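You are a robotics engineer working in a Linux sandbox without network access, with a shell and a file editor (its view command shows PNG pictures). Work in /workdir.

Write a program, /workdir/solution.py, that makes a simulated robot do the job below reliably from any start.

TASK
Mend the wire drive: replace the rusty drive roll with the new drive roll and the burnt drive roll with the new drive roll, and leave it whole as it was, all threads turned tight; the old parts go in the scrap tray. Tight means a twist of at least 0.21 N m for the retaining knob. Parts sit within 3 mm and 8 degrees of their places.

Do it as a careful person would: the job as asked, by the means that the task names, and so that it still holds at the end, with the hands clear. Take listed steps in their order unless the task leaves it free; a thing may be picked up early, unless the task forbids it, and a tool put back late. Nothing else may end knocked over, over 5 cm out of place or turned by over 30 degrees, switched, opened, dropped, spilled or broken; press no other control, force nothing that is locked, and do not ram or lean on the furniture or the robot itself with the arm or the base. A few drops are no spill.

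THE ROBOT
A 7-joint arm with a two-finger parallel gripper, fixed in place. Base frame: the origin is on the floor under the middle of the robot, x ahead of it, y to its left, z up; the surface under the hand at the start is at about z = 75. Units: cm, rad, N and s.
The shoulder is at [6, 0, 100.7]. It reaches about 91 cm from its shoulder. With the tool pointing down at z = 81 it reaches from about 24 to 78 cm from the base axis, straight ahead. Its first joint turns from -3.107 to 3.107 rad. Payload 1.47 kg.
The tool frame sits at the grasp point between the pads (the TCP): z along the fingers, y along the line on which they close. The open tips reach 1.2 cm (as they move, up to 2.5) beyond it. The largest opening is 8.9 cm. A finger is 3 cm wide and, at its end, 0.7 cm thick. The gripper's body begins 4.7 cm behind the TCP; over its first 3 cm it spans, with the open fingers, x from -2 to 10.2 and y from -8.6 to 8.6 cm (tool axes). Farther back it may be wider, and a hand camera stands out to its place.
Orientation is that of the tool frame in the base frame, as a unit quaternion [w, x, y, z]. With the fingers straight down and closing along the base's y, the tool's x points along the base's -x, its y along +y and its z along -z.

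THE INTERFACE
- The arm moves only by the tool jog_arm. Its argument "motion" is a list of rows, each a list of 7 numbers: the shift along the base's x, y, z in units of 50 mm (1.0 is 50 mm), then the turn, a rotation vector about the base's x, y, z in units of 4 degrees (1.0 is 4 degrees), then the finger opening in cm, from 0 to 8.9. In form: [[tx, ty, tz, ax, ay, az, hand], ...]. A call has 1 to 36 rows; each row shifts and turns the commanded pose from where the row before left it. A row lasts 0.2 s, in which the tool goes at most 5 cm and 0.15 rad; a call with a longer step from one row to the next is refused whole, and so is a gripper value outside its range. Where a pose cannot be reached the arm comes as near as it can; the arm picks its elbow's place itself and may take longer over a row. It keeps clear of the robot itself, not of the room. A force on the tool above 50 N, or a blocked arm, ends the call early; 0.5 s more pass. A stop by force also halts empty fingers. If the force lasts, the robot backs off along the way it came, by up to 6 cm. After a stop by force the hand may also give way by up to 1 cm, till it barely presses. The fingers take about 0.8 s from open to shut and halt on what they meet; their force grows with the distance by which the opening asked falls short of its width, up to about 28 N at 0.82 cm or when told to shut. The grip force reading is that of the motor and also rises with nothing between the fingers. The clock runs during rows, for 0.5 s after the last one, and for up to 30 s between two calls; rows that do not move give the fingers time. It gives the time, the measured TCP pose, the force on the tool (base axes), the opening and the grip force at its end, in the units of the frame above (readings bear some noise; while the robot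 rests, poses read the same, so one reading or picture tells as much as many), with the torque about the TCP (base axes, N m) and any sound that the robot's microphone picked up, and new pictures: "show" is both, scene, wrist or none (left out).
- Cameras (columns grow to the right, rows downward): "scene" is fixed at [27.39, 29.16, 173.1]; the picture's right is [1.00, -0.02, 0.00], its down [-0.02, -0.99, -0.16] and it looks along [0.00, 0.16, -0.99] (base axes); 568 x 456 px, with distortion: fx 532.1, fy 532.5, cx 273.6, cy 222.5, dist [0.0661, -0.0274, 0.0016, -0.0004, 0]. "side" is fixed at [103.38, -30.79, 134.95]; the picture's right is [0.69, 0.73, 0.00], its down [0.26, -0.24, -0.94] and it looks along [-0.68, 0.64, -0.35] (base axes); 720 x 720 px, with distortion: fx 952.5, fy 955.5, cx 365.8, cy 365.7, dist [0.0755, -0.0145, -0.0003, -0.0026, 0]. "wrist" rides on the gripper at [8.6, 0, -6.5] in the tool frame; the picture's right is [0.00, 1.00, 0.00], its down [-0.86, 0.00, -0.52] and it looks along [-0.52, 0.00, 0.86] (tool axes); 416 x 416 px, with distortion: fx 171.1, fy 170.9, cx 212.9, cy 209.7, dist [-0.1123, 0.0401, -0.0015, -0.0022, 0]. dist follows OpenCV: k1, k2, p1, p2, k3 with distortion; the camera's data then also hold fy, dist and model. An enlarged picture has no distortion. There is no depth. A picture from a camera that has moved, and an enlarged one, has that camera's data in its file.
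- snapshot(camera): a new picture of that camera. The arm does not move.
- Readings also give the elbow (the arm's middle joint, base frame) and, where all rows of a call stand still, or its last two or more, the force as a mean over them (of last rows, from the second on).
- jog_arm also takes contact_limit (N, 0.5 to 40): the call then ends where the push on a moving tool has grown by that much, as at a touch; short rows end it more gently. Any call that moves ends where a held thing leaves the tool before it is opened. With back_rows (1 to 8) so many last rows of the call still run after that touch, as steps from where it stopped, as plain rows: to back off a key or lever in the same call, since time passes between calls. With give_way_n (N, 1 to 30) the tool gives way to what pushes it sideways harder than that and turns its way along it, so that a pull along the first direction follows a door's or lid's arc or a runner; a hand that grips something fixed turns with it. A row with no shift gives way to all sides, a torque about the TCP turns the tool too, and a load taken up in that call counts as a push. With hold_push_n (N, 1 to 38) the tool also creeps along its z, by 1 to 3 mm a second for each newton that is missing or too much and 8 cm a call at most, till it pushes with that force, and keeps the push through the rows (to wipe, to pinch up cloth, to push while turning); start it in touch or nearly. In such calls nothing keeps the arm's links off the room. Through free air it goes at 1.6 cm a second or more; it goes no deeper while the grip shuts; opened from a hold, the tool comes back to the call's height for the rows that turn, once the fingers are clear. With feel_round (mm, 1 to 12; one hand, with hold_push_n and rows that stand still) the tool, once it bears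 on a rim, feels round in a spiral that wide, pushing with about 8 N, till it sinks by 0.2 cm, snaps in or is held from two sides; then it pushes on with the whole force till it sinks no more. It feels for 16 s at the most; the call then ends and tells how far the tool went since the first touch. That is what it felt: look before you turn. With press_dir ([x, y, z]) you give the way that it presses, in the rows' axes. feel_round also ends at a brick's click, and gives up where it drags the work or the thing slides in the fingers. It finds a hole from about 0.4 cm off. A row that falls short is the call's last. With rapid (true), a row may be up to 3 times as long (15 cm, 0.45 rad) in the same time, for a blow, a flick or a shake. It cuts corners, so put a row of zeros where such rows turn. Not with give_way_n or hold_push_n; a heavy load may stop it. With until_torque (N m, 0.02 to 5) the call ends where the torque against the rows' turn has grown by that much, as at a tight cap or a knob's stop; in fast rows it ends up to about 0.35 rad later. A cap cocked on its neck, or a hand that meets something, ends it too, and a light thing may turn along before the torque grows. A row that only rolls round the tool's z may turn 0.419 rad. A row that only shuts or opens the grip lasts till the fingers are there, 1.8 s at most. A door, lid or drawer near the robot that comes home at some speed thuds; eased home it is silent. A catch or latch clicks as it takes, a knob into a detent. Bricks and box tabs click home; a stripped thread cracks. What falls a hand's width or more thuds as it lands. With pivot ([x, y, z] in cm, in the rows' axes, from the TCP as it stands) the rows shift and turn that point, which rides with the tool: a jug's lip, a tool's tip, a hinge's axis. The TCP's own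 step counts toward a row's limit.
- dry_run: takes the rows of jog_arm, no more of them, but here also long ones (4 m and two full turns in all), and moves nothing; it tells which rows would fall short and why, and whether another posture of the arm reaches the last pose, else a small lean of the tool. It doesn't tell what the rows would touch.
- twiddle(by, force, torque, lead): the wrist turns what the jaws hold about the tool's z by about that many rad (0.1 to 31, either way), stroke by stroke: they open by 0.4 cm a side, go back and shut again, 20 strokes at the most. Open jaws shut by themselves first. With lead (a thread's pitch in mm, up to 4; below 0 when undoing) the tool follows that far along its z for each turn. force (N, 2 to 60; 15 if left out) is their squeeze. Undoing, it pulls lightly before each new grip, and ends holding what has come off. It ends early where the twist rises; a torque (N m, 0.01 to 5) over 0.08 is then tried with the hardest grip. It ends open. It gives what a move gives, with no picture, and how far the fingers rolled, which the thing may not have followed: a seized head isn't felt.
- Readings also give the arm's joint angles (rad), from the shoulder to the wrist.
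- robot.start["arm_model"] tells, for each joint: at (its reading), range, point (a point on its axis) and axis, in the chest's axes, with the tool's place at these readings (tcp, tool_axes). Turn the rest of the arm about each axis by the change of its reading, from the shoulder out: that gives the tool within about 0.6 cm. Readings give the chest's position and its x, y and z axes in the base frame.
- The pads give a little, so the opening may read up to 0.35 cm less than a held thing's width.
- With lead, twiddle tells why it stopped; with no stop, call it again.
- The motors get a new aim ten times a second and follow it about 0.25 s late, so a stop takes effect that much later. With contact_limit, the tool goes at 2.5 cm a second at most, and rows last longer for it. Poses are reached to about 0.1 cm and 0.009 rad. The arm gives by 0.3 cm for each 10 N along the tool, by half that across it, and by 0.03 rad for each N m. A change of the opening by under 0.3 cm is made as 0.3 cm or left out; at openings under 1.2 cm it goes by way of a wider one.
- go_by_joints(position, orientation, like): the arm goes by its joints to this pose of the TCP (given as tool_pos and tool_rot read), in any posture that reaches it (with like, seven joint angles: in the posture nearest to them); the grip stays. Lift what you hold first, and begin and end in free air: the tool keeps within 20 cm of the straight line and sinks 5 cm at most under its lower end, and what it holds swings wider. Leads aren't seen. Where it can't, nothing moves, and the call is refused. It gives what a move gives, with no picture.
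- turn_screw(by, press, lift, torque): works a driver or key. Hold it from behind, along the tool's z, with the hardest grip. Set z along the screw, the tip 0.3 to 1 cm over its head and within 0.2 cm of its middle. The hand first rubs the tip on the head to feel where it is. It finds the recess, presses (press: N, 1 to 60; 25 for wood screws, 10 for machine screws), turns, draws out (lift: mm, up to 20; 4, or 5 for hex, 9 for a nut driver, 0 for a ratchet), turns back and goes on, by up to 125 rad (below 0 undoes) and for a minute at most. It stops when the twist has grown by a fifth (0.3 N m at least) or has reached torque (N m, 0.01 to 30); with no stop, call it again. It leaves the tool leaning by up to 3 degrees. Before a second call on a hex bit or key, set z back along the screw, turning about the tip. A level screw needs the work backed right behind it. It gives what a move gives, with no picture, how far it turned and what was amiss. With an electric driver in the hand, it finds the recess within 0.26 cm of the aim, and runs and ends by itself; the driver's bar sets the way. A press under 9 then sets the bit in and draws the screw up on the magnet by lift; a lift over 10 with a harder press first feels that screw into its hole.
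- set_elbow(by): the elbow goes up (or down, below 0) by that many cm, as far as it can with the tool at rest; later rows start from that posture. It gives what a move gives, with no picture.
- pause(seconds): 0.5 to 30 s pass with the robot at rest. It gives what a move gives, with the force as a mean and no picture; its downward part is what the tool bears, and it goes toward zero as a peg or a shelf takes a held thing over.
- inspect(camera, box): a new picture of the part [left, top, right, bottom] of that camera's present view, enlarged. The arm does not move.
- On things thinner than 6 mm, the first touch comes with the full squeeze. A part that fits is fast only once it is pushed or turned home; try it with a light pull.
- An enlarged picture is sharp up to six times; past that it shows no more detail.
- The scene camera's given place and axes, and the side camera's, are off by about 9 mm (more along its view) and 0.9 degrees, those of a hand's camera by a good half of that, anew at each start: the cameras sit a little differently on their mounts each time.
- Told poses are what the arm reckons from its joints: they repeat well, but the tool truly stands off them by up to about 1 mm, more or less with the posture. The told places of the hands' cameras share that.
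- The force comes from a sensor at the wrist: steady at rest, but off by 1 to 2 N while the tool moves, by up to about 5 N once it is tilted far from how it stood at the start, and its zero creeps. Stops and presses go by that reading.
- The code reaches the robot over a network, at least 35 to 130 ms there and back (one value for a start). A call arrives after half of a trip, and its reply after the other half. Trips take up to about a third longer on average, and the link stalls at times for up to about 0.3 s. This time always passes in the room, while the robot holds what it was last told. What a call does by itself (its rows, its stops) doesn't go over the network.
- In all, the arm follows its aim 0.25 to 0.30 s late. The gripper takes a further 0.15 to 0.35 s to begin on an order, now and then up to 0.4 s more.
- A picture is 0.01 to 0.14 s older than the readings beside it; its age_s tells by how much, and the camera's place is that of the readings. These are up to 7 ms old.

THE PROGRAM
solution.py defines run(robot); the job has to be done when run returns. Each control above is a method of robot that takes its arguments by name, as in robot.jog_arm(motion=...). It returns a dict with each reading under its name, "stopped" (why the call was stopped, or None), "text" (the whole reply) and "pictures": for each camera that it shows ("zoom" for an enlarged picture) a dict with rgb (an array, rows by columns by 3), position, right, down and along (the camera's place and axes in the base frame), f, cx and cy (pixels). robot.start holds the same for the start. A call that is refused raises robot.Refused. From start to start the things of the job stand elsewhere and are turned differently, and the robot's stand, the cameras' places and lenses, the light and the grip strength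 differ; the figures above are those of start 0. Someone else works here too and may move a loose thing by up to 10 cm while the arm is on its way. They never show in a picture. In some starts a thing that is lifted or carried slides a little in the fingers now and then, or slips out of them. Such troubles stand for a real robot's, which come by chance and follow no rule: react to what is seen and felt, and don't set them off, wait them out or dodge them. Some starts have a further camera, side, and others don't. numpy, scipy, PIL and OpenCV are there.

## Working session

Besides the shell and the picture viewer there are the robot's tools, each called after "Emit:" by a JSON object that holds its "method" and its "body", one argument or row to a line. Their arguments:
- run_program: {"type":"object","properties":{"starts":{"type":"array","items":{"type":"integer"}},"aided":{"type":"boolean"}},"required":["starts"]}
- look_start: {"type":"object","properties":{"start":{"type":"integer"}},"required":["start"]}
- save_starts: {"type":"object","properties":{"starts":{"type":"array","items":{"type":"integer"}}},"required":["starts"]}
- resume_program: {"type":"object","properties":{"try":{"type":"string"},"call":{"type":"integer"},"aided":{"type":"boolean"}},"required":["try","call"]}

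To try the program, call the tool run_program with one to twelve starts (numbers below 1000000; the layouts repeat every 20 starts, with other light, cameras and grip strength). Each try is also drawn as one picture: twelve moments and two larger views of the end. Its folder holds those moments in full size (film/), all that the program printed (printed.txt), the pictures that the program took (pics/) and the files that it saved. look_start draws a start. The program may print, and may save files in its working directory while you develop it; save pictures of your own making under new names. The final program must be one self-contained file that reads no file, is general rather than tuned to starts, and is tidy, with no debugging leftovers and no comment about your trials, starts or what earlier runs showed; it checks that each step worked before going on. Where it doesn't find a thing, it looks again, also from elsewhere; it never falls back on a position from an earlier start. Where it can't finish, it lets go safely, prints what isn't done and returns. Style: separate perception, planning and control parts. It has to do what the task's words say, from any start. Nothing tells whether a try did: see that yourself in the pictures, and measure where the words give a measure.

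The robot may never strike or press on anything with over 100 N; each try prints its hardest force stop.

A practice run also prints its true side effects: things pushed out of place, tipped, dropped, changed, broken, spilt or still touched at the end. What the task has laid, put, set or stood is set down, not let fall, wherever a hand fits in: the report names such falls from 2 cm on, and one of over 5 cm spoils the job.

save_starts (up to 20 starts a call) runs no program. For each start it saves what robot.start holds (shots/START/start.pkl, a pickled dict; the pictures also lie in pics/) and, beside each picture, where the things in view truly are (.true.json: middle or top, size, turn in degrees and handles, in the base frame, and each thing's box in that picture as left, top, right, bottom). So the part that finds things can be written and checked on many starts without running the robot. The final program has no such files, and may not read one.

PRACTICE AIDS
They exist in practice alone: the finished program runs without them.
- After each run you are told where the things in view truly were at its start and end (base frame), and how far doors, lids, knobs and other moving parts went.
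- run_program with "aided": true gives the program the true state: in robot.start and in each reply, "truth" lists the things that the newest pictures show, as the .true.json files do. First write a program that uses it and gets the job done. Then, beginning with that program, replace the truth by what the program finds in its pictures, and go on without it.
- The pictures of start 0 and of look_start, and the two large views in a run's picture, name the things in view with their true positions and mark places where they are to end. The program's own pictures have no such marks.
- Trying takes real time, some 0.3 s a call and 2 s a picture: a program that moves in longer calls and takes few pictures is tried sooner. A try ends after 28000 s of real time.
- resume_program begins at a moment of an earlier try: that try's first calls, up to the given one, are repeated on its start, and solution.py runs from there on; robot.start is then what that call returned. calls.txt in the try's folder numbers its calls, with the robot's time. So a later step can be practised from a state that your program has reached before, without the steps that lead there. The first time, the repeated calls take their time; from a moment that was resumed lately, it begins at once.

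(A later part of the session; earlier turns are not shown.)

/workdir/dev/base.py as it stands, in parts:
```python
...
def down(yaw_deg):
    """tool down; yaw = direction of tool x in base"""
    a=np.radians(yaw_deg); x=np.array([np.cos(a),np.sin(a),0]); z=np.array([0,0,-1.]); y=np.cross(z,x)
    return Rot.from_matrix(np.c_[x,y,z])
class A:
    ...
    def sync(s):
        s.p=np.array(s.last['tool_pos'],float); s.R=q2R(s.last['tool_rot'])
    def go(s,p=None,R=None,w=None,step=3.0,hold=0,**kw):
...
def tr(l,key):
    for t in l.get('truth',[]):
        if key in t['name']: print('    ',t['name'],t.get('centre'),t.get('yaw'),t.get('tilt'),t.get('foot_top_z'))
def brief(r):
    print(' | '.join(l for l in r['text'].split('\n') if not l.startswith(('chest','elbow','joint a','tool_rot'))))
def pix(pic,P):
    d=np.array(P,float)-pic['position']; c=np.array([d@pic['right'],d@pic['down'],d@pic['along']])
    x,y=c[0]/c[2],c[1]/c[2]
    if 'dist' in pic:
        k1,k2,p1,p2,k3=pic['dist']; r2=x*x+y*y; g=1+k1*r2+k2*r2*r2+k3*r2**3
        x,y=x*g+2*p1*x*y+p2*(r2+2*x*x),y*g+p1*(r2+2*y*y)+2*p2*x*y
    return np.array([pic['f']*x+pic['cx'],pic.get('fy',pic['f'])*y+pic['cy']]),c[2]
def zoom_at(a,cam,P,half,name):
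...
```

View /workdir/pics/t.png

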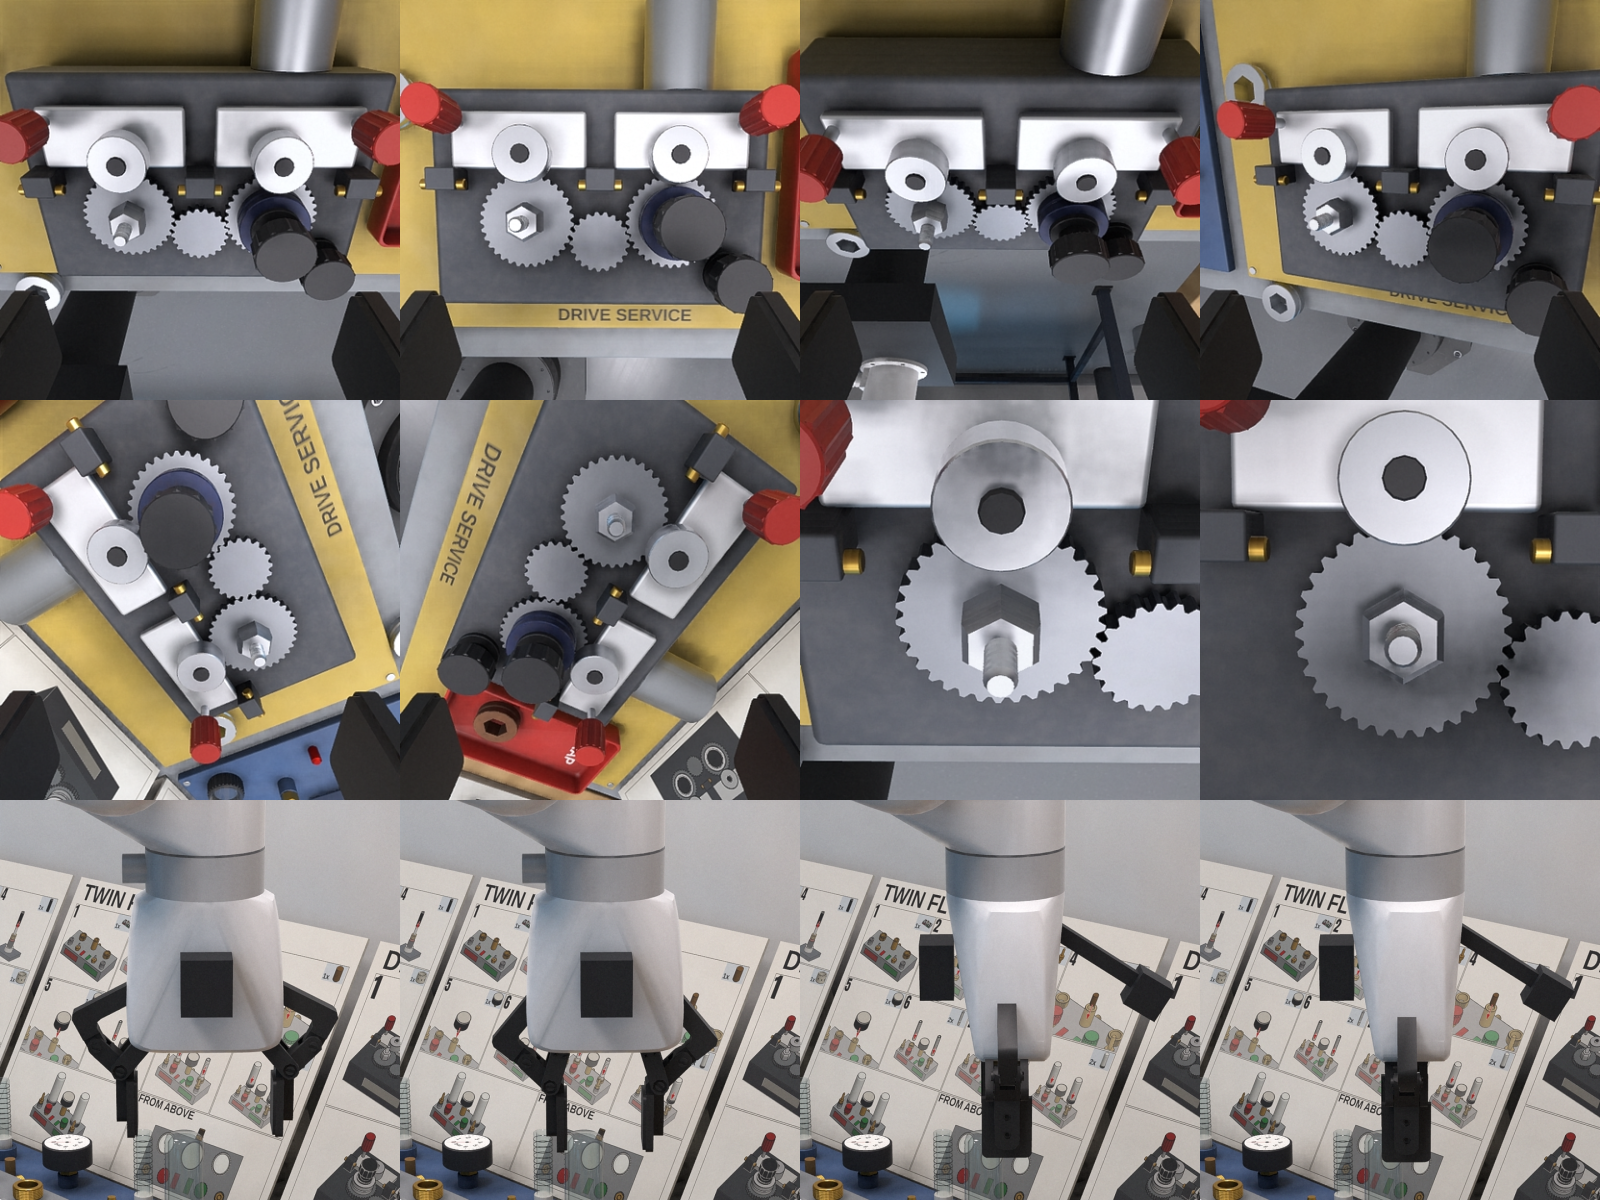

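```bash
cd /workdir; cat > dev/cal0.py <<'EOF'
import numpy as np, cv2, pickle, glob
from scipy.spatial.transform import Rotation as Rot
from scipy.optimize import least_squares
V=[pickle.load(open(f,'rb'))['pic'] for f in sorted(glob.glob('runs/008_start0/m??.pkl'))]
def cam(v,m):
    R=np.c_[v['right'],v['down'],v['along']]; U,_,Wt=np.linalg.svd(R); R=U@Wt
    return R@Rot.from_rotvec(m[3:6]).as_matrix(), v['position']+R@m[:3]
def proj(v,m,P):
    R,t=cam(v,m); c=(np.atleast_2d(P)-t)@R
    return c[:,:2]/c[:,2:]*v['f']+[v['cx'],v['cy']]
def rect(v,m,z,x0,x1,y0,y1,s):
    X,Y=np.meshgrid(np.arange(x0,x1,1/s),np.arange(y1,y0,-1/s))
    u=proj(v,m,np.c_[X.ravel(),Y.ravel(),np.full(X.size,z)]).reshape(*X.shape,2).astype(np.float32)
    return cv2.remap(v['rgb'],u[...,0],u[...,1],cv2.INTER_CUBIC)
if __name__=='__main__':
    obs=[]
    P0=np.array([[22.3,56.2,82.6],[30.7,56.2,82.6]])
    for i,v in enumerate(V):
        g=cv2.cvtColor(v['rgb'],cv2.COLOR_RGB2GRAY)
        n,lab,st,ce=cv2.connectedComponentsWithStats((g<100).astype(np.uint8))
        for k in range(2):
            u=proj(v,np.zeros(6),P0[k])[0]; r=0.5*v['f']/np.linalg.norm(P0[k]-v['position'])
            c=[j for j in range(1,n) if 0.6<st[j,4]/(np.pi*r*r)<2.2 and np.linalg.norm(ce[j]-u)<2.5*r and st[j,4]/(st[j,2]*st[j,3])>0.68]
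            if len(c)==1: obs.append((i,k,ce[c[0]]))
    def res(x): return np.concatenate([(proj(V[i],x[:6],x[6+3*k:9+3*k])[0]-u)*np.linalg.norm(P0[k]-V[i]['position'])/V[i]['f'] for i,k,u in obs])
    s=least_squares(res,np.r_[np.zeros(6),P0.ravel()],loss='soft_l1',f_scale=0.02)
    print(len(obs),np.round(s.x,4),np.std(s.fun))
    np.save('dev/m0.npy',s.x[:6])
    m=s.x[:6]
    out=[]
    for z in [80.8,82.4]:
        im=np.mean([rect(V[i],m,z,15.5,37.5,46,60.5,70).astype(float) for i in [1,7,8,11]],0).astype(np.uint8)[:,:,::-1].copy()
        for x in range(-11,12): cv2.line(im,(int((x+11)*70),0),(int((x+11)*70),12),(0,0,255)); cv2.putText(im,str(x),(int((x+11)*70)+2,24),0,0.45,(0,0,255))
        for y in range(-6,9): cv2.line(im,(0,int((8.2-y)*70)),(12,int((8.2-y)*70)),(0,0,255)); cv2.putText(im,str(y),(14,int((8.2-y)*70)+5),0,0.45,(0,0,255))
        out.append(im)
    cv2.imwrite('pics/t.png',out[0])
EOF
python3 dev/cal0.py
```

```text
32 [ 9.15000e-02  5.82800e-01  8.27400e-01  8.00000e-03  9.00000e-04
 -3.50000e-03  2.24196e+01  5.59288e+01  8.22543e+01  3.07981e+01
  5.59193e+01  8.22871e+01] 0.02553660293000024
```

View /workdir/pics/t.png

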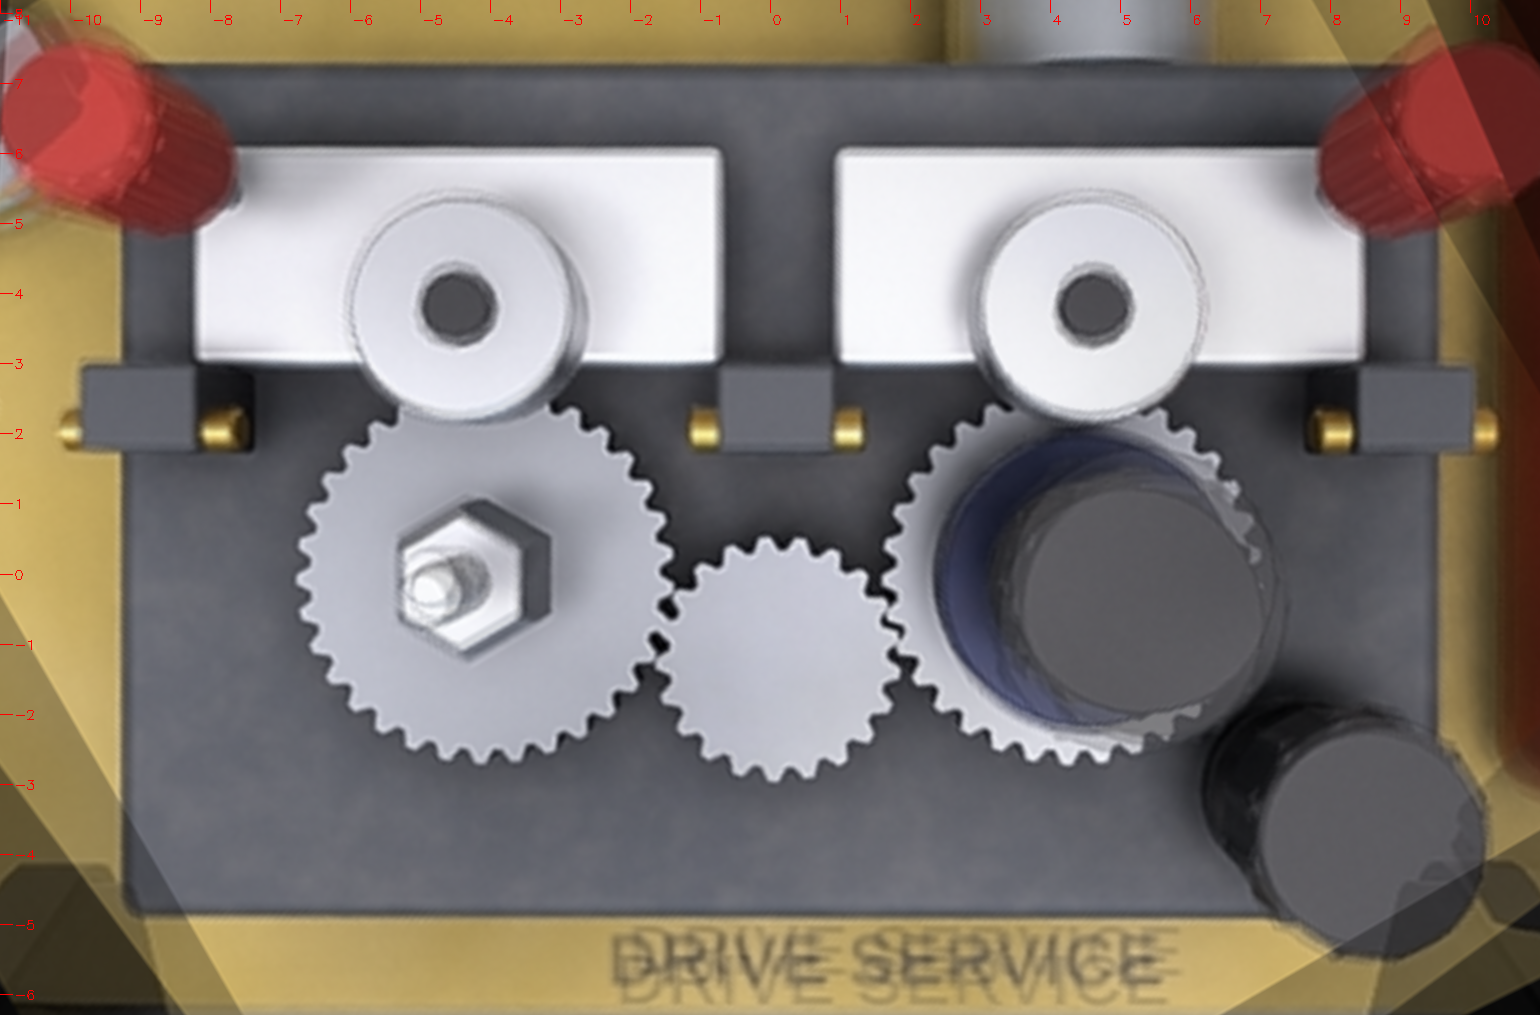

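```bash
cd /workdir; cat > dev/cal1.py <<'EOF'
import sys; sys.path.insert(0,'dev')
from cal0 import *
m=np.load('dev/m0.npy')
def polar(v,c,z,r0,r1):
    A,Rr=np.meshgrid(np.radians(np.arange(0,360,0.25)),np.arange(r0,r1,0.01))
    u=proj(v,m,np.c_[c[0]+(Rr*np.cos(A)).ravel(),c[1]+(Rr*np.sin(A)).ravel(),np.full(A.size,z)]).reshape(*A.shape,2).astype(np.float32)
    return cv2.remap(v['rgb'],u[...,0],u[...,1],cv2.INTER_CUBIC)
out=[]
for i,c,r in [(14,(22.41,52.32),2.2),(13,(22.41,52.32),2.2),(18,(30.8,52.32),2.2),(1,(26.6,51.1),1.2),(13,(26.6,51.1),1.2)]:
    p=polar(V[i],c,80.8,r,r+0.8); out.append(p[:,:,::-1]); out.append(np.zeros((4,1440,3),np.uint8))
    g=p[35:45].mean((0,2)); F=np.fft.rfft(g); k=np.argmax(abs(F[10:60]))+10
    print(i,k,'tooth centre phase deg',np.degrees(-np.angle(F[k]))/k, 360/k)
cv2.imwrite('pics/t.png',np.vstack(out))
EOF
python3 dev/cal1.py
```

```text
14 33 tooth centre phase deg -4.250698419418655 10.909090909090908
13 33 tooth centre phase deg -4.3348197462465095 10.909090909090908
18 33 tooth centre phase deg -4.119811114523695 10.909090909090908
1 21 tooth centre phase deg -6.593314276638701 17.142857142857142
13 21 tooth centre phase deg -6.249738052391391 17.142857142857142
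```

View /workdir/pics/t.png

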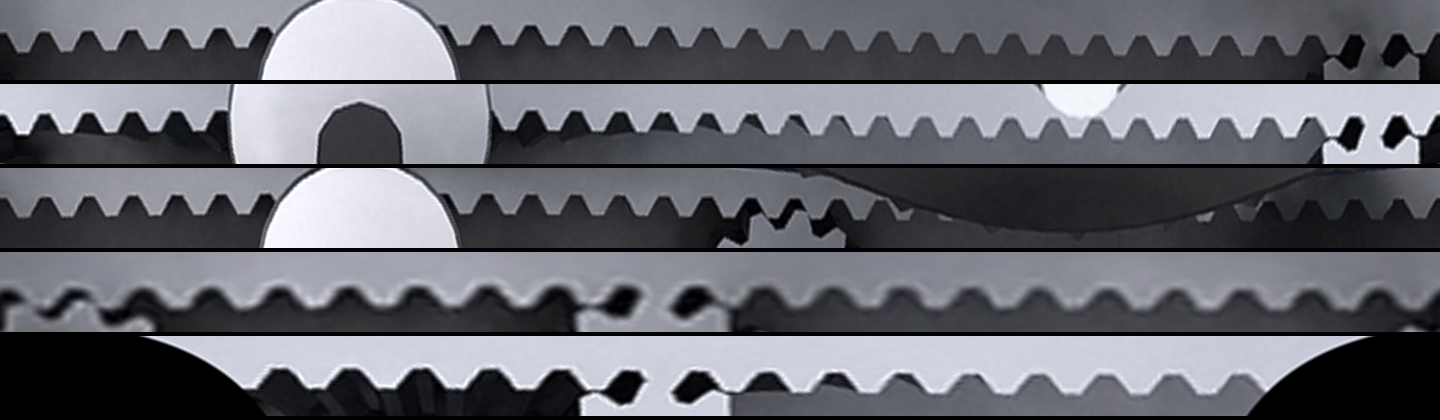

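```bash
cd /workdir; cat > dev/e6.py <<'EOF'
def run(robot):
    a=A(robot); a.w=8.9
    a.go(a.p+[0,0,4])
    a.go([11.8,60.4,92],down(208),w=5.4)
    a.go([11.8,60.4,77.75],hold=1)
    a.go(w=0,hold=2)
    zoom_at(a,'wrist',a.p-[0,0,1.6],2.4,'h0')
    a.go(a.p+[0,0,12])
    zoom_at(a,'wrist',a.p-[0,0,1.6],2.4,'h1')
    a.go([22.4,52.32,89],down(90))
    a.go([22.4,52.32,87],hold=1)
    zoom_at(a,'wrist',a.p-[0,0,1.6],2.4,'h2')
    zoom_at(a,'wrist',[22.3,52.3,82],6,'h3')
    a.go([22.4,52.32,85.3],step=0.5)
    for z in [85.0,84.7,84.4,84.1,83.8,83.5,83.2]:
        r=a.go([22.4,52.32,z],step=0.1,contact_limit=5)
        if r['stopped']: break
    a.go(w=4.9,hold=2)
    a.go(a.p+[0,0,6])
    tr(zoom_at(a,'wrist',[22.3,52.3,82],3.2,'h4'),'new')
    a.go([34.3,49.05,91],down(135),w=4.4)
    a.go([34.3,49.05,83.8],hold=1)
    a.go(w=0,hold=2)
    a.go(a.p+[0,0,7])
    zoom_at(a,'wrist',a.p-[0,0,1.8],2.4,'h5')
    a.go([22.4,52.32,89],down(90))
    a.go([22.4,52.32,87.6],hold=1)
    a.go([22.4,52.32,85.5],step=0.08,contact_limit=4)
    tr(zoom_at(a,'side',[22.3,52.3,84],4,'h6'),'retaining')
    for i in range(6):
        r=robot.twiddle(by=20,force=30,lead=1.25,torque=0.3); a.last=r; a.sync(); brief(r)
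        tr(zoom_at(a,'side',[22.3,52.3,84],4,'h7%d'%i),'retaining')
        if r['stopped']: break
    a.w=4.5
    a.go(a.p+[0,0,6])
EOF
cat dev/base.py dev/e6.py > solution.py
```

```text
(no output)
```

Emit:
{"method": "resume_program", "body": {
  "try": "007_start0",
  "call": 63,
  "aided": true
}}

```text
start 0: the program ran to its end; ended at 336 s after 32 calls; force stops 0; side effects: none; picture: runs/009_start0/film.png
truly, at the start (base frame, cm): new drive roll middle [11.8, 41.4, 74.7], turned 65.0 degrees; new drive roll middle [11.7, 60.4, 75.7], turned 58.0 degrees; retaining knob middle [22.3, 52.3, 83.6], turned 0.0 degrees; retaining knob middle [30.7, 52.3, 83.6], turned 0.0 degrees; rusty drive roll middle [22.3, 52.3, 81.5], turned 0.0 degrees; burnt drive roll middle [30.7, 52.3, 81.5], turned 0.0 degrees; scrap tray top [44.1, 56.0, 75.4], turned 0.0 degrees; red valve knob middle [0.2, 48.0, 75.9], turned 0.0 degrees; red float middle [3.3, 53.5, 75.9], turned 0.0 degrees; tube cover middle [2.5, 64.0, 80.1], turned 0.0 degrees; hose tail middle [-0.7, 58.0, 77.5], turned 0.0 degrees; flow tube middle [-4.0, 64.8, 79.2], turned 0.0 degrees; flow meter block middle [-15.0, 53.0, 78.3], turned 0.0 degrees; pressure gauge middle [-15.0, 64.5, 77.5], turned 0.0 degrees; wire drive middle [26.5, 56.5, 79.8], turned 0.0 degrees; sintered filter middle [-21.2, 62.0, 75.9], turned 0.0 degrees
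truly, at the end (base frame, cm): new drive roll middle [11.8, 41.4, 74.7], turned 65.0 degrees; new drive roll middle [22.3, 52.3, 81.5], turned -59.0 degrees; retaining knob middle [22.3, 51.3, 84.3], turned -179.0 degrees; retaining knob middle [30.7, 52.3, 83.6], turned 0.0 degrees; rusty drive roll middle [44.1, 53.0, 76.1], turned 0.0 degrees; burnt drive roll middle [30.7, 52.3, 81.5], turned 0.0 degrees; scrap tray top [44.1, 56.0, 75.4], turned 0.0 degrees; wire drive middle [26.5, 56.5, 79.8], turned 0.0 degrees; red float middle [3.3, 53.5, 75.9], turned 0.0 degrees; tube cover middle [2.5, 64.0, 80.1], turned 0.0 degrees; red valve knob middle [0.2, 48.0, 75.9], turned 0.0 degrees; scrap tray middle [44.1, 56.0, 76.2], turned 0.0 degrees; hose tail middle [-0.7, 58.0, 77.5], turned 0.0 degrees; wire drive leaflet middle [28.5, 79.2, 87.3], turned 0.0 degrees; flow tube middle [-4.0, 64.8, 79.2], turned 0.0 degrees; bracket web middle [59.2, 59.0, 78.1], turned 90.0 degrees
, 0.1, 0.2] M [-0.02, 0.02, 0.0] w 5.36 0.0 j7 -1.733 
 287.5 [11.88, 60.47, 77.71] -151.9 F [0.3, -0.2, 0.1] M [0.05, 0.05, 0.0] w 3.91 27.2 j7 -1.733 
 289.2 [11.88, 60.45, 89.73] -151.9 F [0.2, 0.1, -0.6] M [0.0, 0.04, 0.0] w 3.91 27.4 j7 -1.81 
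 292.9 [22.51, 52.39, 89.02] 90.0 F [-0.1, -0.1, -0.7] M [0.02, -0.02, 0.0] w 3.91 28.0 j7 -0.129 
 293.8 [22.46, 52.37, 86.98] 90.2 F [0.3, 0.1, -1.0] M [-0.01, 0.05, 0.01] w 3.91 27.5 j7 -0.117 
 295.4 [22.47, 52.32, 85.26] 90.2 F [0.4, 0.1, -1.0] M [-0.01, 0.06, 0.0] w 3.91 27.9 j7 -0.105 
 296.6 [22.48, 52.34, 84.93] 90.2 F [0.0, -0.1, -1.2] M [0.02, 0.01, -0.01] w 3.91 27.5 j7 -0.101 
 297.7 [22.46, 52.34, 84.67] 90.2 F [-0.8, -1.1, 0.4] M [-0.06, 0.02, -0.01] w 3.91 27.9 j7 -0.099 
 299.3 [22.42, 52.22, 84.54] 90.2 F [-0.4, -1.0, -0.5] M [-0.01, 0.02, 0.0] w 3.91 27.3 j7 -0.098 stopped in row 3: the force on the tool chang
 300.9 [22.53, 52.35, 84.54] 90.2 F [0.2, 0.3, 0.0] M [-0.04, 0.02, 0.0] w 4.87 0.0 j7 -0.098 
 301.9 [22.49, 52.33, 90.53] 90.2 F [0.2, 0.3, -0.1] M [-0.03, 0.03, 0.0] w 4.87 0.1 j7 -0.141 
     new drive roll [11.8, 41.4, 74.7] 65.0 0 [74.0, 75.4]
     new drive roll [22.4, 52.3, 81.5] -60.0 0 [80.8, 82.2]
 303.7 [34.31, 49.19, 91.05] 134.9 F [0.1, -0.1, 0.1] M [0.03, 0.02, 0.0] w 4.37 0.0 j7 -1.1 
 305.1 [34.32, 49.17, 83.78] 134.7 F [0.2, -0.1, 0.1] M [0.01, 0.02, 0.0] w 4.37 0.1 j7 -1.045 
 306.9 [34.33, 49.16, 83.8] 134.7 F [0.4, -0.1, 0.2] M [0.03, 0.05, 0.0] w 3.01 28.1 j7 -1.045 
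 308.1 [34.39, 49.07, 90.83] 134.7 F [-0.2, -0.1, -0.2] M [0.01, -0.02, 0.0] w 3.01 27.7 j7 -1.098 
 309.9 [22.48, 52.5, 89.0] 89.8 F [0.3, 0.0, -0.3] M [0.0, 0.04, 0.0] w 3.01 28.1 j7 -0.124 
 310.9 [22.49, 52.44, 87.64] 90.0 F [0.1, -0.2, -0.1] M [0.03, 0.02, 0.0] w 3.01 28.0 j7 -0.119 
 313.0 [22.51, 52.44, 87.29] 90.0 F [0.3, 0.1, 0.5] M [0.01, 0.06, 0.0] w 3.01 28.0 j7 -0.117 stopped in row 8: the force on the tool chang
     retaining knob [22.5, 52.4, 84.9] -90.0 0 [83.5, 86.3]
     retaining knob [30.7, 52.3, 83.6] 0.0 0 [82.2, 85.0]
clock: 334.6 | tool_pos: [22.22, 52.24, 88.73] | wrist_force: [0.3, -0.1, 1.0] | mean force: [0.25, -0.26, 1.95] | moment: [-0.01, 0.04, 0.0] | gripper_width: 0.0 | grip_force: 22.4 | fingers rolled: 2.967 | strokes: 2 | stopped: the grip shut on nothing
     retaining knob [22.3, 51.4, 84.3] -179.0 41 [82.2, 86.3]
     retaining knob [30.7, 52.3, 83.6] 0.0 0 [82.2, 85.0]
 335.7 [22.25, 52.14, 94.69] 99.8 F [0.1, -0.1, -0.2] M [0.01, 0.0, 0.01] w 4.5 0.1 j7 -0.325
```

```bash
cd /workdir/runs/009_start0; python3 -c "
import cv2,numpy as np
a=[cv2.resize(cv2.imread(n+'.png'),(416,416),interpolation=cv2.INTER_AREA) for n in ['h0','h1','h2','h3','h4','h5','h6','h70']]
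cv2.imwrite('/workdir/pics/t.png',np.vstack([np.hstack(a[:4]),np.hstack(a[4:])]))
"
```

```text
(no output)
```

View /workdir/pics/t.png

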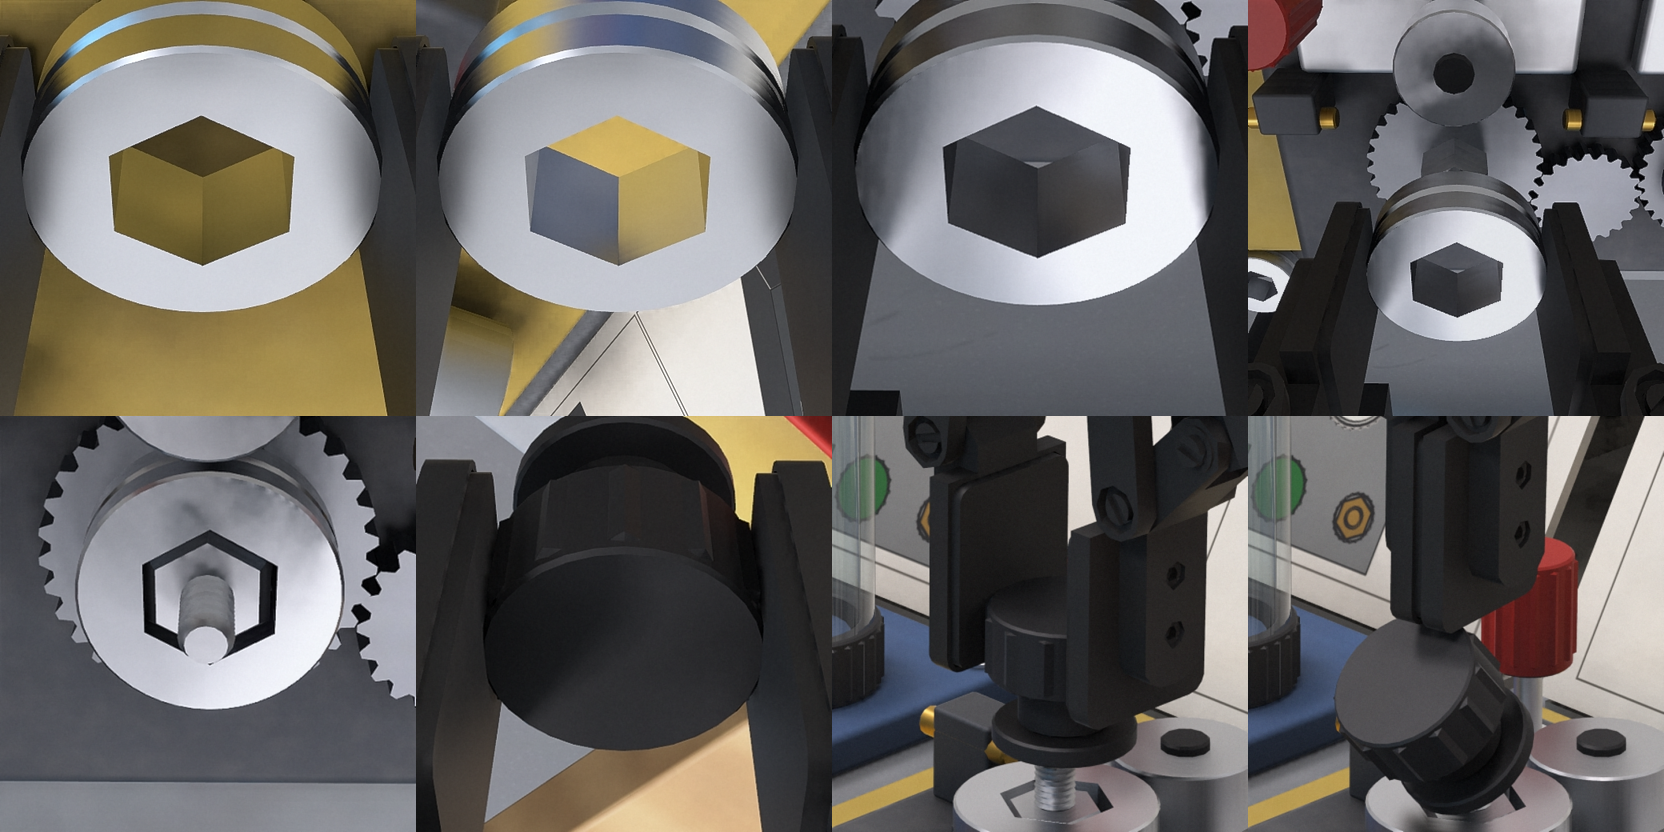

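```bash
cd /workdir; sed -n '78,96p' runs/009_start0/calls.txt | tr '\n' ';'; cat > dev/e7.py <<'EOF'
def fine(a,p,R=None,n=4):
    for i in range(n):
        a.sync()
        if np.linalg.norm(a.p-p)<0.025: break
        a.go(p,R)
def run(robot):
    a=A(robot); a.w=0
    for dx,dy in [(0,0),(0.06,0),(0.12,0),(-0.06,0),(-0.12,0),(0,0.06),(0,0.12),(0,-0.06),(0,-0.12),(0,0)]:
        print('--',dx,dy)
        P=np.array([22.33+dx,52.32+dy,87.8])
        a.sync(); a.go([a.p[0],a.p[1],87.8])
        fine(a,P,down(90))
        a.sync()
        a.go(a.p-[0,0,1.8],step=0.06,contact_limit=3)
        tr(zoom_at(a,'side',[22.3,52.3,84],2,'h6'),'retaining')
    for i in range(6):
        r=robot.twiddle(by=20,force=30,lead=1.25,torque=0.3); a.last=r; a.sync(); brief(r)
        tr(zoom_at(a,'side',[22.3,52.3,84],4,'h7%d'%i),'retaining')
        if r['stopped']: break
    a.w=4.5
    a.go(a.p+[0,0,6])
EOF
cat dev/base.py dev/e7.py > solution.py
```

```text
78 297.7 s jog_arm;79 299.3 s jog_arm;80 300.9 s jog_arm;81 301.9 s jog_arm;82 301.9 s inspect;83 303.7 s jog_arm;84 305.1 s jog_arm;85 306.9 s jog_arm;86 308.1 s jog_arm;87 308.1 s inspect;88 309.9 s jog_arm;89 310.9 s jog_arm;90 313.0 s jog_arm;91 313.1 s snapshot;92 313.1 s inspect;93 334.6 s twiddle;94 334.7 s inspect;95 335.7 s jog_arm;
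```

Emit:
{"method": "resume_program", "body": {
  "try": "009_start0",
  "call": 89,
  "aided": true
}}

```text
start 0: the program ran to its end; ended at 410 s after 72 calls; force stops 0; side effects: wd knob on the floor; picture: runs/010_start0/film.png
truly, at the start (base frame, cm): new drive roll middle [11.8, 41.4, 74.7], turned 65.0 degrees; new drive roll middle [11.7, 60.4, 75.7], turned 58.0 degrees; retaining knob middle [22.3, 52.3, 83.6], turned 0.0 degrees; retaining knob middle [30.7, 52.3, 83.6], turned 0.0 degrees; rusty drive roll middle [22.3, 52.3, 81.5], turned 0.0 degrees; burnt drive roll middle [30.7, 52.3, 81.5], turned 0.0 degrees; scrap tray top [44.1, 56.0, 75.4], turned 0.0 degrees; red valve knob middle [0.2, 48.0, 75.9], turned 0.0 degrees; red float middle [3.3, 53.5, 75.9], turned 0.0 degrees; tube cover middle [2.5, 64.0, 80.1], turned 0.0 degrees; hose tail middle [-0.7, 58.0, 77.5], turned 0.0 degrees; flow tube middle [-4.0, 64.8, 79.2], turned 0.0 degrees; flow meter block middle [-15.0, 53.0, 78.3], turned 0.0 degrees; pressure gauge middle [-15.0, 64.5, 77.5], turned 0.0 degrees; wire drive middle [26.5, 56.5, 79.8], turned 0.0 degrees; sintered filter middle [-21.2, 62.0, 75.9], turned 0.0 degrees
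truly, at the end (base frame, cm): new drive roll middle [11.8, 41.4, 74.7], turned 65.0 degrees; new drive roll middle [22.3, 52.2, 81.5], turned -60.0 degrees; retaining knob middle [17.4, 82.9, 4.9], turned -130.0 degrees; retaining knob middle [30.7, 52.2, 83.6], turned 1.0 degrees; rusty drive roll middle [44.1, 53.0, 76.1], turned 0.0 degrees; burnt drive roll middle [30.7, 52.2, 81.5], turned 1.0 degrees; scrap tray top [44.1, 56.0, 75.4], turned 0.0 degrees; wire drive middle [26.5, 56.4, 79.8], turned 1.0 degrees; red float middle [3.3, 53.5, 75.9], turned 0.0 degrees; tube cover middle [2.5, 64.0, 80.1], turned 0.0 degrees; red valve knob middle [0.2, 48.0, 75.9], turned 0.0 degrees; scrap tray middle [44.1, 56.0, 76.2], turned 0.0 degrees; hose tail middle [-0.7, 58.0, 77.5], turned 0.0 degrees; wire drive leaflet middle [28.5, 79.2, 87.3], turned 0.0 degrees; flow tube middle [-4.0, 64.8, 79.2], turned 0.0 degrees; flow meter block middle [-15.0, 53.0, 78.3], turned 0.0 degrees
] 89.5 F [0.1, -0.1, -0.1] M [0.02, 0.01, 0.01] w 3.01 28.6 j7 -0.112 
 366.3 [22.33, 52.33, 87.78] 90.1 F [0.3, -0.1, 0.1] M [0.02, 0.05, 0.0] w 3.01 27.9 j7 -0.119 
 367.1 [22.36, 52.22, 87.76] 90.0 F [0.2, -0.2, -0.3] M [0.03, 0.04, 0.0] w 3.01 27.9 j7 -0.12 
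 371.3 [22.35, 52.22, 86.77] 90.1 F [-0.3, -0.5, -0.5] M [0.01, 0.05, 0.01] w 3.01 28.1 j7 -0.113 stopped in row 18: the force on the tool chan
     retaining knob [22.3, 52.2, 84.3] -90.0 0 [82.9, 85.7]
     retaining knob [30.7, 52.2, 83.6] 0.0 0 [82.2, 85.0]
-- 0 -0.12
 372.9 [22.37, 52.3, 87.87] 90.2 F [0.4, -0.1, -0.2] M [0.02, 0.06, 0.01] w 3.01 27.4 j7 -0.124 
 373.7 [22.34, 52.19, 87.73] 90.0 F [0.4, 0.0, -0.8] M [0.0, 0.06, 0.01] w 3.01 27.6 j7 -0.122 
 375.3 [22.35, 52.12, 87.8] 90.0 F [0.4, -0.2, -0.2] M [0.05, 0.06, 0.01] w 3.01 27.8 j7 -0.122 
 376.1 [22.25, 52.22, 87.78] 90.2 F [0.1, 0.0, -0.4] M [0.01, 0.02, 0.01] w 3.01 27.6 j7 -0.127 
 376.8 [22.34, 52.24, 87.79] 90.0 F [0.1, -0.3, -0.2] M [0.04, 0.01, 0.0] w 3.01 28.0 j7 -0.12 
 381.2 [22.35, 52.21, 86.77] 90.1 F [-0.4, -1.3, 0.5] M [0.03, 0.01, 0.01] w 3.01 28.1 j7 -0.115 stopped in row 19: the force on the tool chan
     retaining knob [22.3, 52.1, 84.3] -90.0 0 [82.9, 85.7]
     retaining knob [30.7, 52.2, 83.6] 1.0 0 [82.2, 85.0]
-- 0 0
 382.1 [22.33, 52.29, 88.01] 90.2 F [0.6, -0.8, 0.2] M [0.13, 0.11, 0.0] w 3.01 28.1 j7 -0.122 
 382.9 [22.34, 52.19, 87.59] 89.6 F [0.1, 0.1, -0.2] M [-0.01, 0.03, 0.0] w 3.01 28.1 j7 -0.112 
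 383.6 [22.37, 52.35, 87.81] 90.0 F [0.0, 0.2, 0.0] M [-0.01, 0.01, 0.01] w 3.01 28.1 j7 -0.119 
 384.4 [22.37, 52.33, 87.79] 90.0 F [0.3, -0.1, -0.3] M [0.01, 0.04, 0.0] w 3.01 27.9 j7 -0.12 
 385.2 [22.27, 52.34, 87.75] 90.0 F [0.2, 0.1, -0.3] M [-0.01, 0.03, 0.02] w 3.01 27.8 j7 -0.127 
 388.3 [22.28, 52.3, 87.33] 90.0 F [0.3, -0.2, 0.6] M [0.04, 0.05, 0.01] w 3.01 28.3 j7 -0.124 stopped in row 12: the force on the tool chan
     retaining knob [22.2, 52.3, 84.9] -90.0 0 [83.5, 86.3]
     retaining knob [30.7, 52.2, 83.6] 1.0 0 [82.2, 85.0]
clock: 408.5 | tool_pos: [22.22, 52.25, 87.04] | wrist_force: [0.2, -0.2, -0.2] | mean force: [0.5, -0.07, 1.05] | moment: [0.03, 0.04, 0.0] | gripper_width: 0.0 | grip_force: 17.3 | fingers rolled: 2.967 | strokes: 2 | stopped: the grip shut on nothing
     retaining knob [18.0, 46.2, 81.4] -77.0 98 [79.6, 83.1]
     retaining knob [30.7, 52.2, 83.6] 1.0 0 [82.2, 85.0]
 409.7 [22.21, 52.26, 92.98] 100.0 F [0.0, -0.2, -0.1] M [0.02, 0.01, 0.0] w 4.43 0.1 j7 -0.321
```

```bash
cd /workdir; grep -v "30.7, 52.3" runs/010_start0/printed.txt | sed 's/M \[[^]]*\]//; s/ w 3.01.*j7 [-0-9.]*//' | cut -c1-260 | head -70
```

```text
-- 0 0
 311.6 [22.48, 52.42, 87.76] 90.0 F [0.3, -0.4, -0.1]  
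 312.5 [22.36, 52.39, 87.84] 90.1 F [-0.5, -1.0, -0.1]  
 313.3 [22.37, 52.35, 87.83] 90.0 F [0.1, -0.3, -0.2]  
 314.1 [22.25, 52.34, 87.81] 90.1 F [0.4, -0.2, -0.2]  
 314.9 [22.33, 52.27, 87.78] 89.6 F [-0.1, 0.0, -0.2]  
 319.0 [22.37, 52.28, 86.77] 89.6 F [0.7, 0.7, 0.3]  stopped in row 18: the force on the tool chan
     retaining knob [22.3, 52.3, 84.3] -91.0 0 [82.9, 85.7]
-- 0.06 0
 320.8 [22.34, 52.35, 87.88] 89.6 F [0.1, 0.1, -0.3]  
 322.3 [22.38, 52.23, 87.77] 90.0 F [0.3, -0.3, -0.1]  
 323.1 [22.48, 52.33, 87.74] 90.0 F [0.3, -0.1, -0.4]  
 323.9 [22.35, 52.34, 87.85] 90.1 F [0.2, -0.1, -0.2]  
 324.7 [22.35, 52.33, 87.83] 90.0 F [0.1, -0.2, -0.3]  
 328.9 [22.34, 52.23, 86.77] 90.1 F [-0.1, -0.5, 0.1]  stopped in row 18: the force on the tool chan
     retaining knob [22.3, 52.2, 84.3] -90.0 0 [82.9, 85.7]
     retaining knob [30.7, 52.2, 83.6] 0.0 0 [82.2, 85.0]
-- 0.12 0
 329.7 [22.33, 52.51, 88.09] 90.1 F [0.6, -0.1, 1.5]  
 330.5 [22.48, 52.09, 87.58] 90.0 F [0.1, 0.1, -0.2]  
 331.3 [22.49, 52.28, 87.72] 90.2 F [0.1, -0.1, -0.3]  
 332.1 [22.47, 52.41, 87.81] 90.0 F [0.2, -0.1, -0.1]  
 332.9 [22.42, 52.3, 87.79] 90.0 F [0.1, 0.1, -0.1]  
 336.2 [22.38, 52.26, 87.22] 90.0 F [-0.1, -0.1, -0.4]  stopped in row 14: the force on the tool chan
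     retaining knob [22.3, 52.2, 84.8] -90.0 0 [83.4, 86.2]
     retaining knob [30.7, 52.2, 83.6] 0.0 0 [82.2, 85.0]
-- -0.06 0
 337.0 [22.41, 52.27, 87.82] 90.0 F [0.4, 0.1, -0.1]  
 338.0 [22.27, 52.25, 87.8] 90.1 F [0.1, 0.0, -0.3]  
 338.8 [22.28, 52.4, 87.78] 89.5 F [0.1, -0.2, -0.2]  
 339.6 [22.24, 52.28, 87.78] 90.0 F [0.3, 0.0, 0.0]  
 340.3 [22.24, 52.41, 87.88] 90.0 F [0.2, 0.0, -0.2]  
 343.6 [22.26, 52.36, 87.31] 90.0 F [0.2, -0.1, 0.5]  stopped in row 13: the force on the tool chan
     retaining knob [22.2, 52.3, 84.9] -90.0 0 [83.5, 86.3]
     retaining knob [30.7, 52.2, 83.6] 0.0 0 [82.2, 85.0]
-- -0.12 0
 344.4 [22.22, 52.33, 87.83] 90.0 F [0.2, 0.0, -0.5]  
 345.2 [22.24, 52.33, 87.84] 90.0 F [-0.2, -0.1, -0.3]  
 346.0 [22.23, 52.36, 87.68] 90.0 F [-0.2, -0.3, -0.4]  
 346.8 [22.21, 52.25, 87.81] 90.0 F [0.2, -0.7, -0.4]  
 347.6 [22.21, 52.34, 87.81] 90.0 F [0.1, 0.0, -0.3]  
 350.8 [22.22, 52.36, 87.33] 90.0 F [-0.1, -0.1, 0.6]  stopped in row 13: the force on the tool chan
     retaining knob [22.2, 52.3, 84.9] -90.0 0 [83.5, 86.3]
     retaining knob [30.7, 52.2, 83.6] 0.0 0 [82.2, 85.0]
-- 0 0.06
 351.6 [22.21, 52.4, 87.74] 90.0 F [0.1, -0.4, -0.1]  
 352.4 [22.28, 52.32, 87.83] 90.0 F [0.2, -0.1, -0.6]  
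 353.2 [22.38, 52.42, 87.85] 90.0 F [0.0, -0.1, -0.2]  
 354.1 [22.37, 52.4, 87.78] 90.2 F [0.2, -0.5, -0.2]  
 354.9 [22.34, 52.37, 87.78] 90.0 F [0.3, -0.2, -0.3]  
 357.6 [22.33, 52.31, 87.26] 90.1 F [0.2, -0.2, 0.0]  stopped in row 11: the force on the tool chan
     retaining knob [22.3, 52.3, 84.8] -90.0 0 [83.4, 86.2]
     retaining knob [30.7, 52.2, 83.6] 0.0 0 [82.2, 85.0]
-- 0 0.12
 358.5 [22.32, 52.4, 87.84] 90.0 F [0.3, 0.1, -0.2]  
 359.3 [22.31, 52.36, 87.8] 90.1 F [0.1, 0.0, -0.5]  
 360.1 [22.35, 52.45, 87.81] 90.2 F [0.1, 0.1, -0.3]  
 363.1 [22.33, 52.45, 87.31] 90.2 F [0.3, 0.1, 0.5]  stopped in row 12: the force on the tool chan
     retaining knob [22.3, 52.4, 84.9] -90.0 0 [83.5, 86.3]
     retaining knob [30.7, 52.2, 83.6] 0.0 0 [82.2, 85.0]
-- 0 -0.06
 363.9 [22.32, 52.41, 87.83] 90.2 F [0.2, -0.3, -0.2]  
 364.7 [22.32, 52.32, 87.8] 90.2 F [0.1, -0.2, -0.4]  
 365.5 [22.31, 52.22, 87.8] 89.5 F [0.1, -0.1, -0.1]  
 366.3 [22.33, 52.33, 87.78] 90.1 F [0.3, -0.1, 0.1]  
 367.1 [22.36, 52.22, 87.76] 90.0 F [0.2, -0.2, -0.3]  
 371.3 [22.35, 52.22, 86.77] 90.1 F [-0.3, -0.5, -0.5]  stopped in row 18: the force on the tool chan
     retaining knob [22.3, 52.2, 84.3] -90.0 0 [82.9, 85.7]
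     retaining knob [30.7, 52.2, 83.6] 0.0 0 [82.2, 85.0]
-- 0 -0.12
```

```bash
cd /workdir; cat > dev/e8.py <<'EOF'
def run(robot):
    a=A(robot); a.w=0
    a.go(a.p-[0,0,1.8],step=0.06,contact_limit=3)
    r=robot.jog_arm(motion=[[0,0,0,0,0,0,0]]*10,hold_push_n=8,feel_round=3); a.last=r; a.sync(); brief(r)
    tr(zoom_at(a,'side',[22.3,52.3,84],2,'h6'),'retaining')
    if a.p[2]>86.95: return
    for i in range(6):
        r=robot.twiddle(by=20,force=30,lead=1.25,torque=0.3); a.last=r; a.sync(); brief(r)
        l=zoom_at(a,'side',[22.3,52.3,84],4,'h7%d'%i); tr(l,'retaining')
        if r['stopped']: break
    a.w=4.5
    a.go(a.p+[0,0,6])
EOF
cat dev/base.py dev/e8.py > solution.py
```

```text
(no output)
```

Emit:
{"method": "resume_program", "body": {
  "try": "009_start0",
  "call": 89,
  "aided": true
}}

```text
start 0: the program ran to its end; ended at 487 s after 11 calls; force stops 0; side effects: none; picture: runs/011_start0/film.png
truly, at the start (base frame, cm): new drive roll middle [11.8, 41.4, 74.7], turned 65.0 degrees; new drive roll middle [11.7, 60.4, 75.7], turned 58.0 degrees; retaining knob middle [22.3, 52.3, 83.6], turned 0.0 degrees; retaining knob middle [30.7, 52.3, 83.6], turned 0.0 degrees; rusty drive roll middle [22.3, 52.3, 81.5], turned 0.0 degrees; burnt drive roll middle [30.7, 52.3, 81.5], turned 0.0 degrees; scrap tray top [44.1, 56.0, 75.4], turned 0.0 degrees; red valve knob middle [0.2, 48.0, 75.9], turned 0.0 degrees; red float middle [3.3, 53.5, 75.9], turned 0.0 degrees; tube cover middle [2.5, 64.0, 80.1], turned 0.0 degrees; hose tail middle [-0.7, 58.0, 77.5], turned 0.0 degrees; flow tube middle [-4.0, 64.8, 79.2], turned 0.0 degrees; flow meter block middle [-15.0, 53.0, 78.3], turned 0.0 degrees; pressure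 gauge middle [-15.0, 64.5, 77.5], turned 0.0 degrees; wire drive middle [26.5, 56.5, 79.8], turned 0.0 degrees; sintered filter middle [-21.2, 62.0, 75.9], turned 0.0 degrees
truly, at the end (base frame, cm): new drive roll middle [11.8, 41.4, 74.7], turned 65.0 degrees; new drive roll middle [22.3, 52.3, 81.5], turned -60.0 degrees; retaining knob middle [22.3, 52.3, 83.6], turned -107.0 degrees; retaining knob middle [30.7, 52.3, 83.6], turned 0.0 degrees; rusty drive roll middle [44.1, 53.0, 76.1], turned 0.0 degrees; burnt drive roll middle [30.7, 52.3, 81.5], turned 0.0 degrees; scrap tray top [44.1, 56.0, 75.4], turned 0.0 degrees; wire drive middle [26.5, 56.5, 79.8], turned 0.0 degrees; red float middle [3.3, 53.5, 75.9], turned 0.0 degrees; tube cover middle [2.5, 64.0, 80.1], turned 0.0 degrees; scrap tray middle [44.1, 56.0, 76.2], turned 0.0 degrees; red valve knob middle [0.2, 48.0, 75.9], turned 0.0 degrees; hose tail middle [-0.7, 58.0, 77.5], turned 0.0 degrees; wire drive leaflet middle [28.5, 79.2, 87.3], turned 0.0 degrees; flow tube middle [-4.0, 64.8, 79.2], turned 0.0 degrees; bracket web middle [59.2, 59.0, 78.1], turned 90.0 degrees
 313.4 [22.5, 52.48, 87.3] 90.0 F [0.0, -0.1, 0.6] M [0.04, 0.01, 0.0] w 3.01 27.9 j7 -0.115 stopped in row 10: the force on the tool chan
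clock: 318.6 | tool_pos: [22.35, 52.32, 86.75] | wrist_force: [0.9, 1.1, -0.3] | mean force: [0.43, -1.18, 6.81] | moment: [-0.05, 0.11, -0.01] | gripper_width: 3.01 | grip_force: 28.5 | joints allow a turn about the tool's z of: [3.316, -3.316] | the tool went since the first touch: [-0.15, -0.2, -0.54] | stopped in row 10: it sank and bears again, or is held from two sides; the commanded pose is now the measured one
     retaining knob [22.3, 52.3, 84.3] -91.0 0 [82.9, 85.7]
     retaining knob [30.7, 52.3, 83.6] 0.0 0 [82.2, 85.0]
clock: 385.3 | tool_pos: [22.36, 52.34, 86.48] | wrist_force: [0.3, -0.2, -0.2] | mean force: [0.4, -0.01, -0.02] | moment: [0.03, 0.05, 0.0] | gripper_width: 4.5 | grip_force: 0.1 | fingers rolled: 18.675 | strokes: 7
     retaining knob [22.3, 52.3, 84.0] -82.0 0 [82.6, 85.4]
     retaining knob [30.7, 52.3, 83.6] 0.0 0 [82.2, 85.0]
clock: 449.7 | tool_pos: [22.36, 52.22, 86.22] | wrist_force: [0.3, -0.2, -0.2] | mean force: [0.04, 0.17, -0.31] | moment: [0.03, 0.06, 0.01] | gripper_width: 4.43 | grip_force: 0.1 | fingers rolled: 15.708 | strokes: 6
     retaining knob [22.3, 52.3, 83.7] 97.0 0 [82.3, 85.1]
     retaining knob [30.7, 52.3, 83.6] 0.0 0 [82.2, 85.0]
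clock: 485.1 | tool_pos: [22.35, 52.33, 86.14] | wrist_force: [0.0, -0.2, -0.1] | mean force: [-0.15, -0.3, -0.07] | moment: [0.04, 0.01, 0.0] | gripper_width: 4.43 | grip_force: 0.0 | fingers rolled: 3.613 | strokes: 4 | stopped: the twist at the wrist rose to the torque asked for
     retaining knob [22.3, 52.3, 83.6] -107.0 0 [82.2, 85.0]
     retaining knob [30.7, 52.3, 83.6] 0.0 0 [82.2, 85.0]
 486.6 [22.39, 52.35, 92.2] 126.9 F [-0.1, -0.4, 0.1] M [0.05, 0.01, 0.01] w 4.43 0.1 j7 -0.759
```

```bash
cd /workdir; tail -4 runs/011_start0/calls.txt | tr '\n' ';'; cat > dev/e9.py <<'EOF'
def run(robot):
    a=A(robot); a.w=0
    a.go(hold=3)
    for i in range(16):
        a.go(R=Rot.from_euler('z',-1.5,degrees=True)*a.R,hold=2)
        if i%4==3:
            l=zoom_at(a,'side',[22.3,52.3,84],4,'h7%d'%i); tr(l,'retaining'); tr(l,'burnt')
        if 'crack' in a.last['text']: print(a.last['text'])
    a.go(w=4.5,hold=2)
    a.go(a.p+[0,0,6])
EOF
cat dev/base.py dev/e9.py > solution.py
```

```text
97 449.8 s inspect;98 485.1 s twiddle;99 485.2 s inspect;100 486.6 s jog_arm;
```

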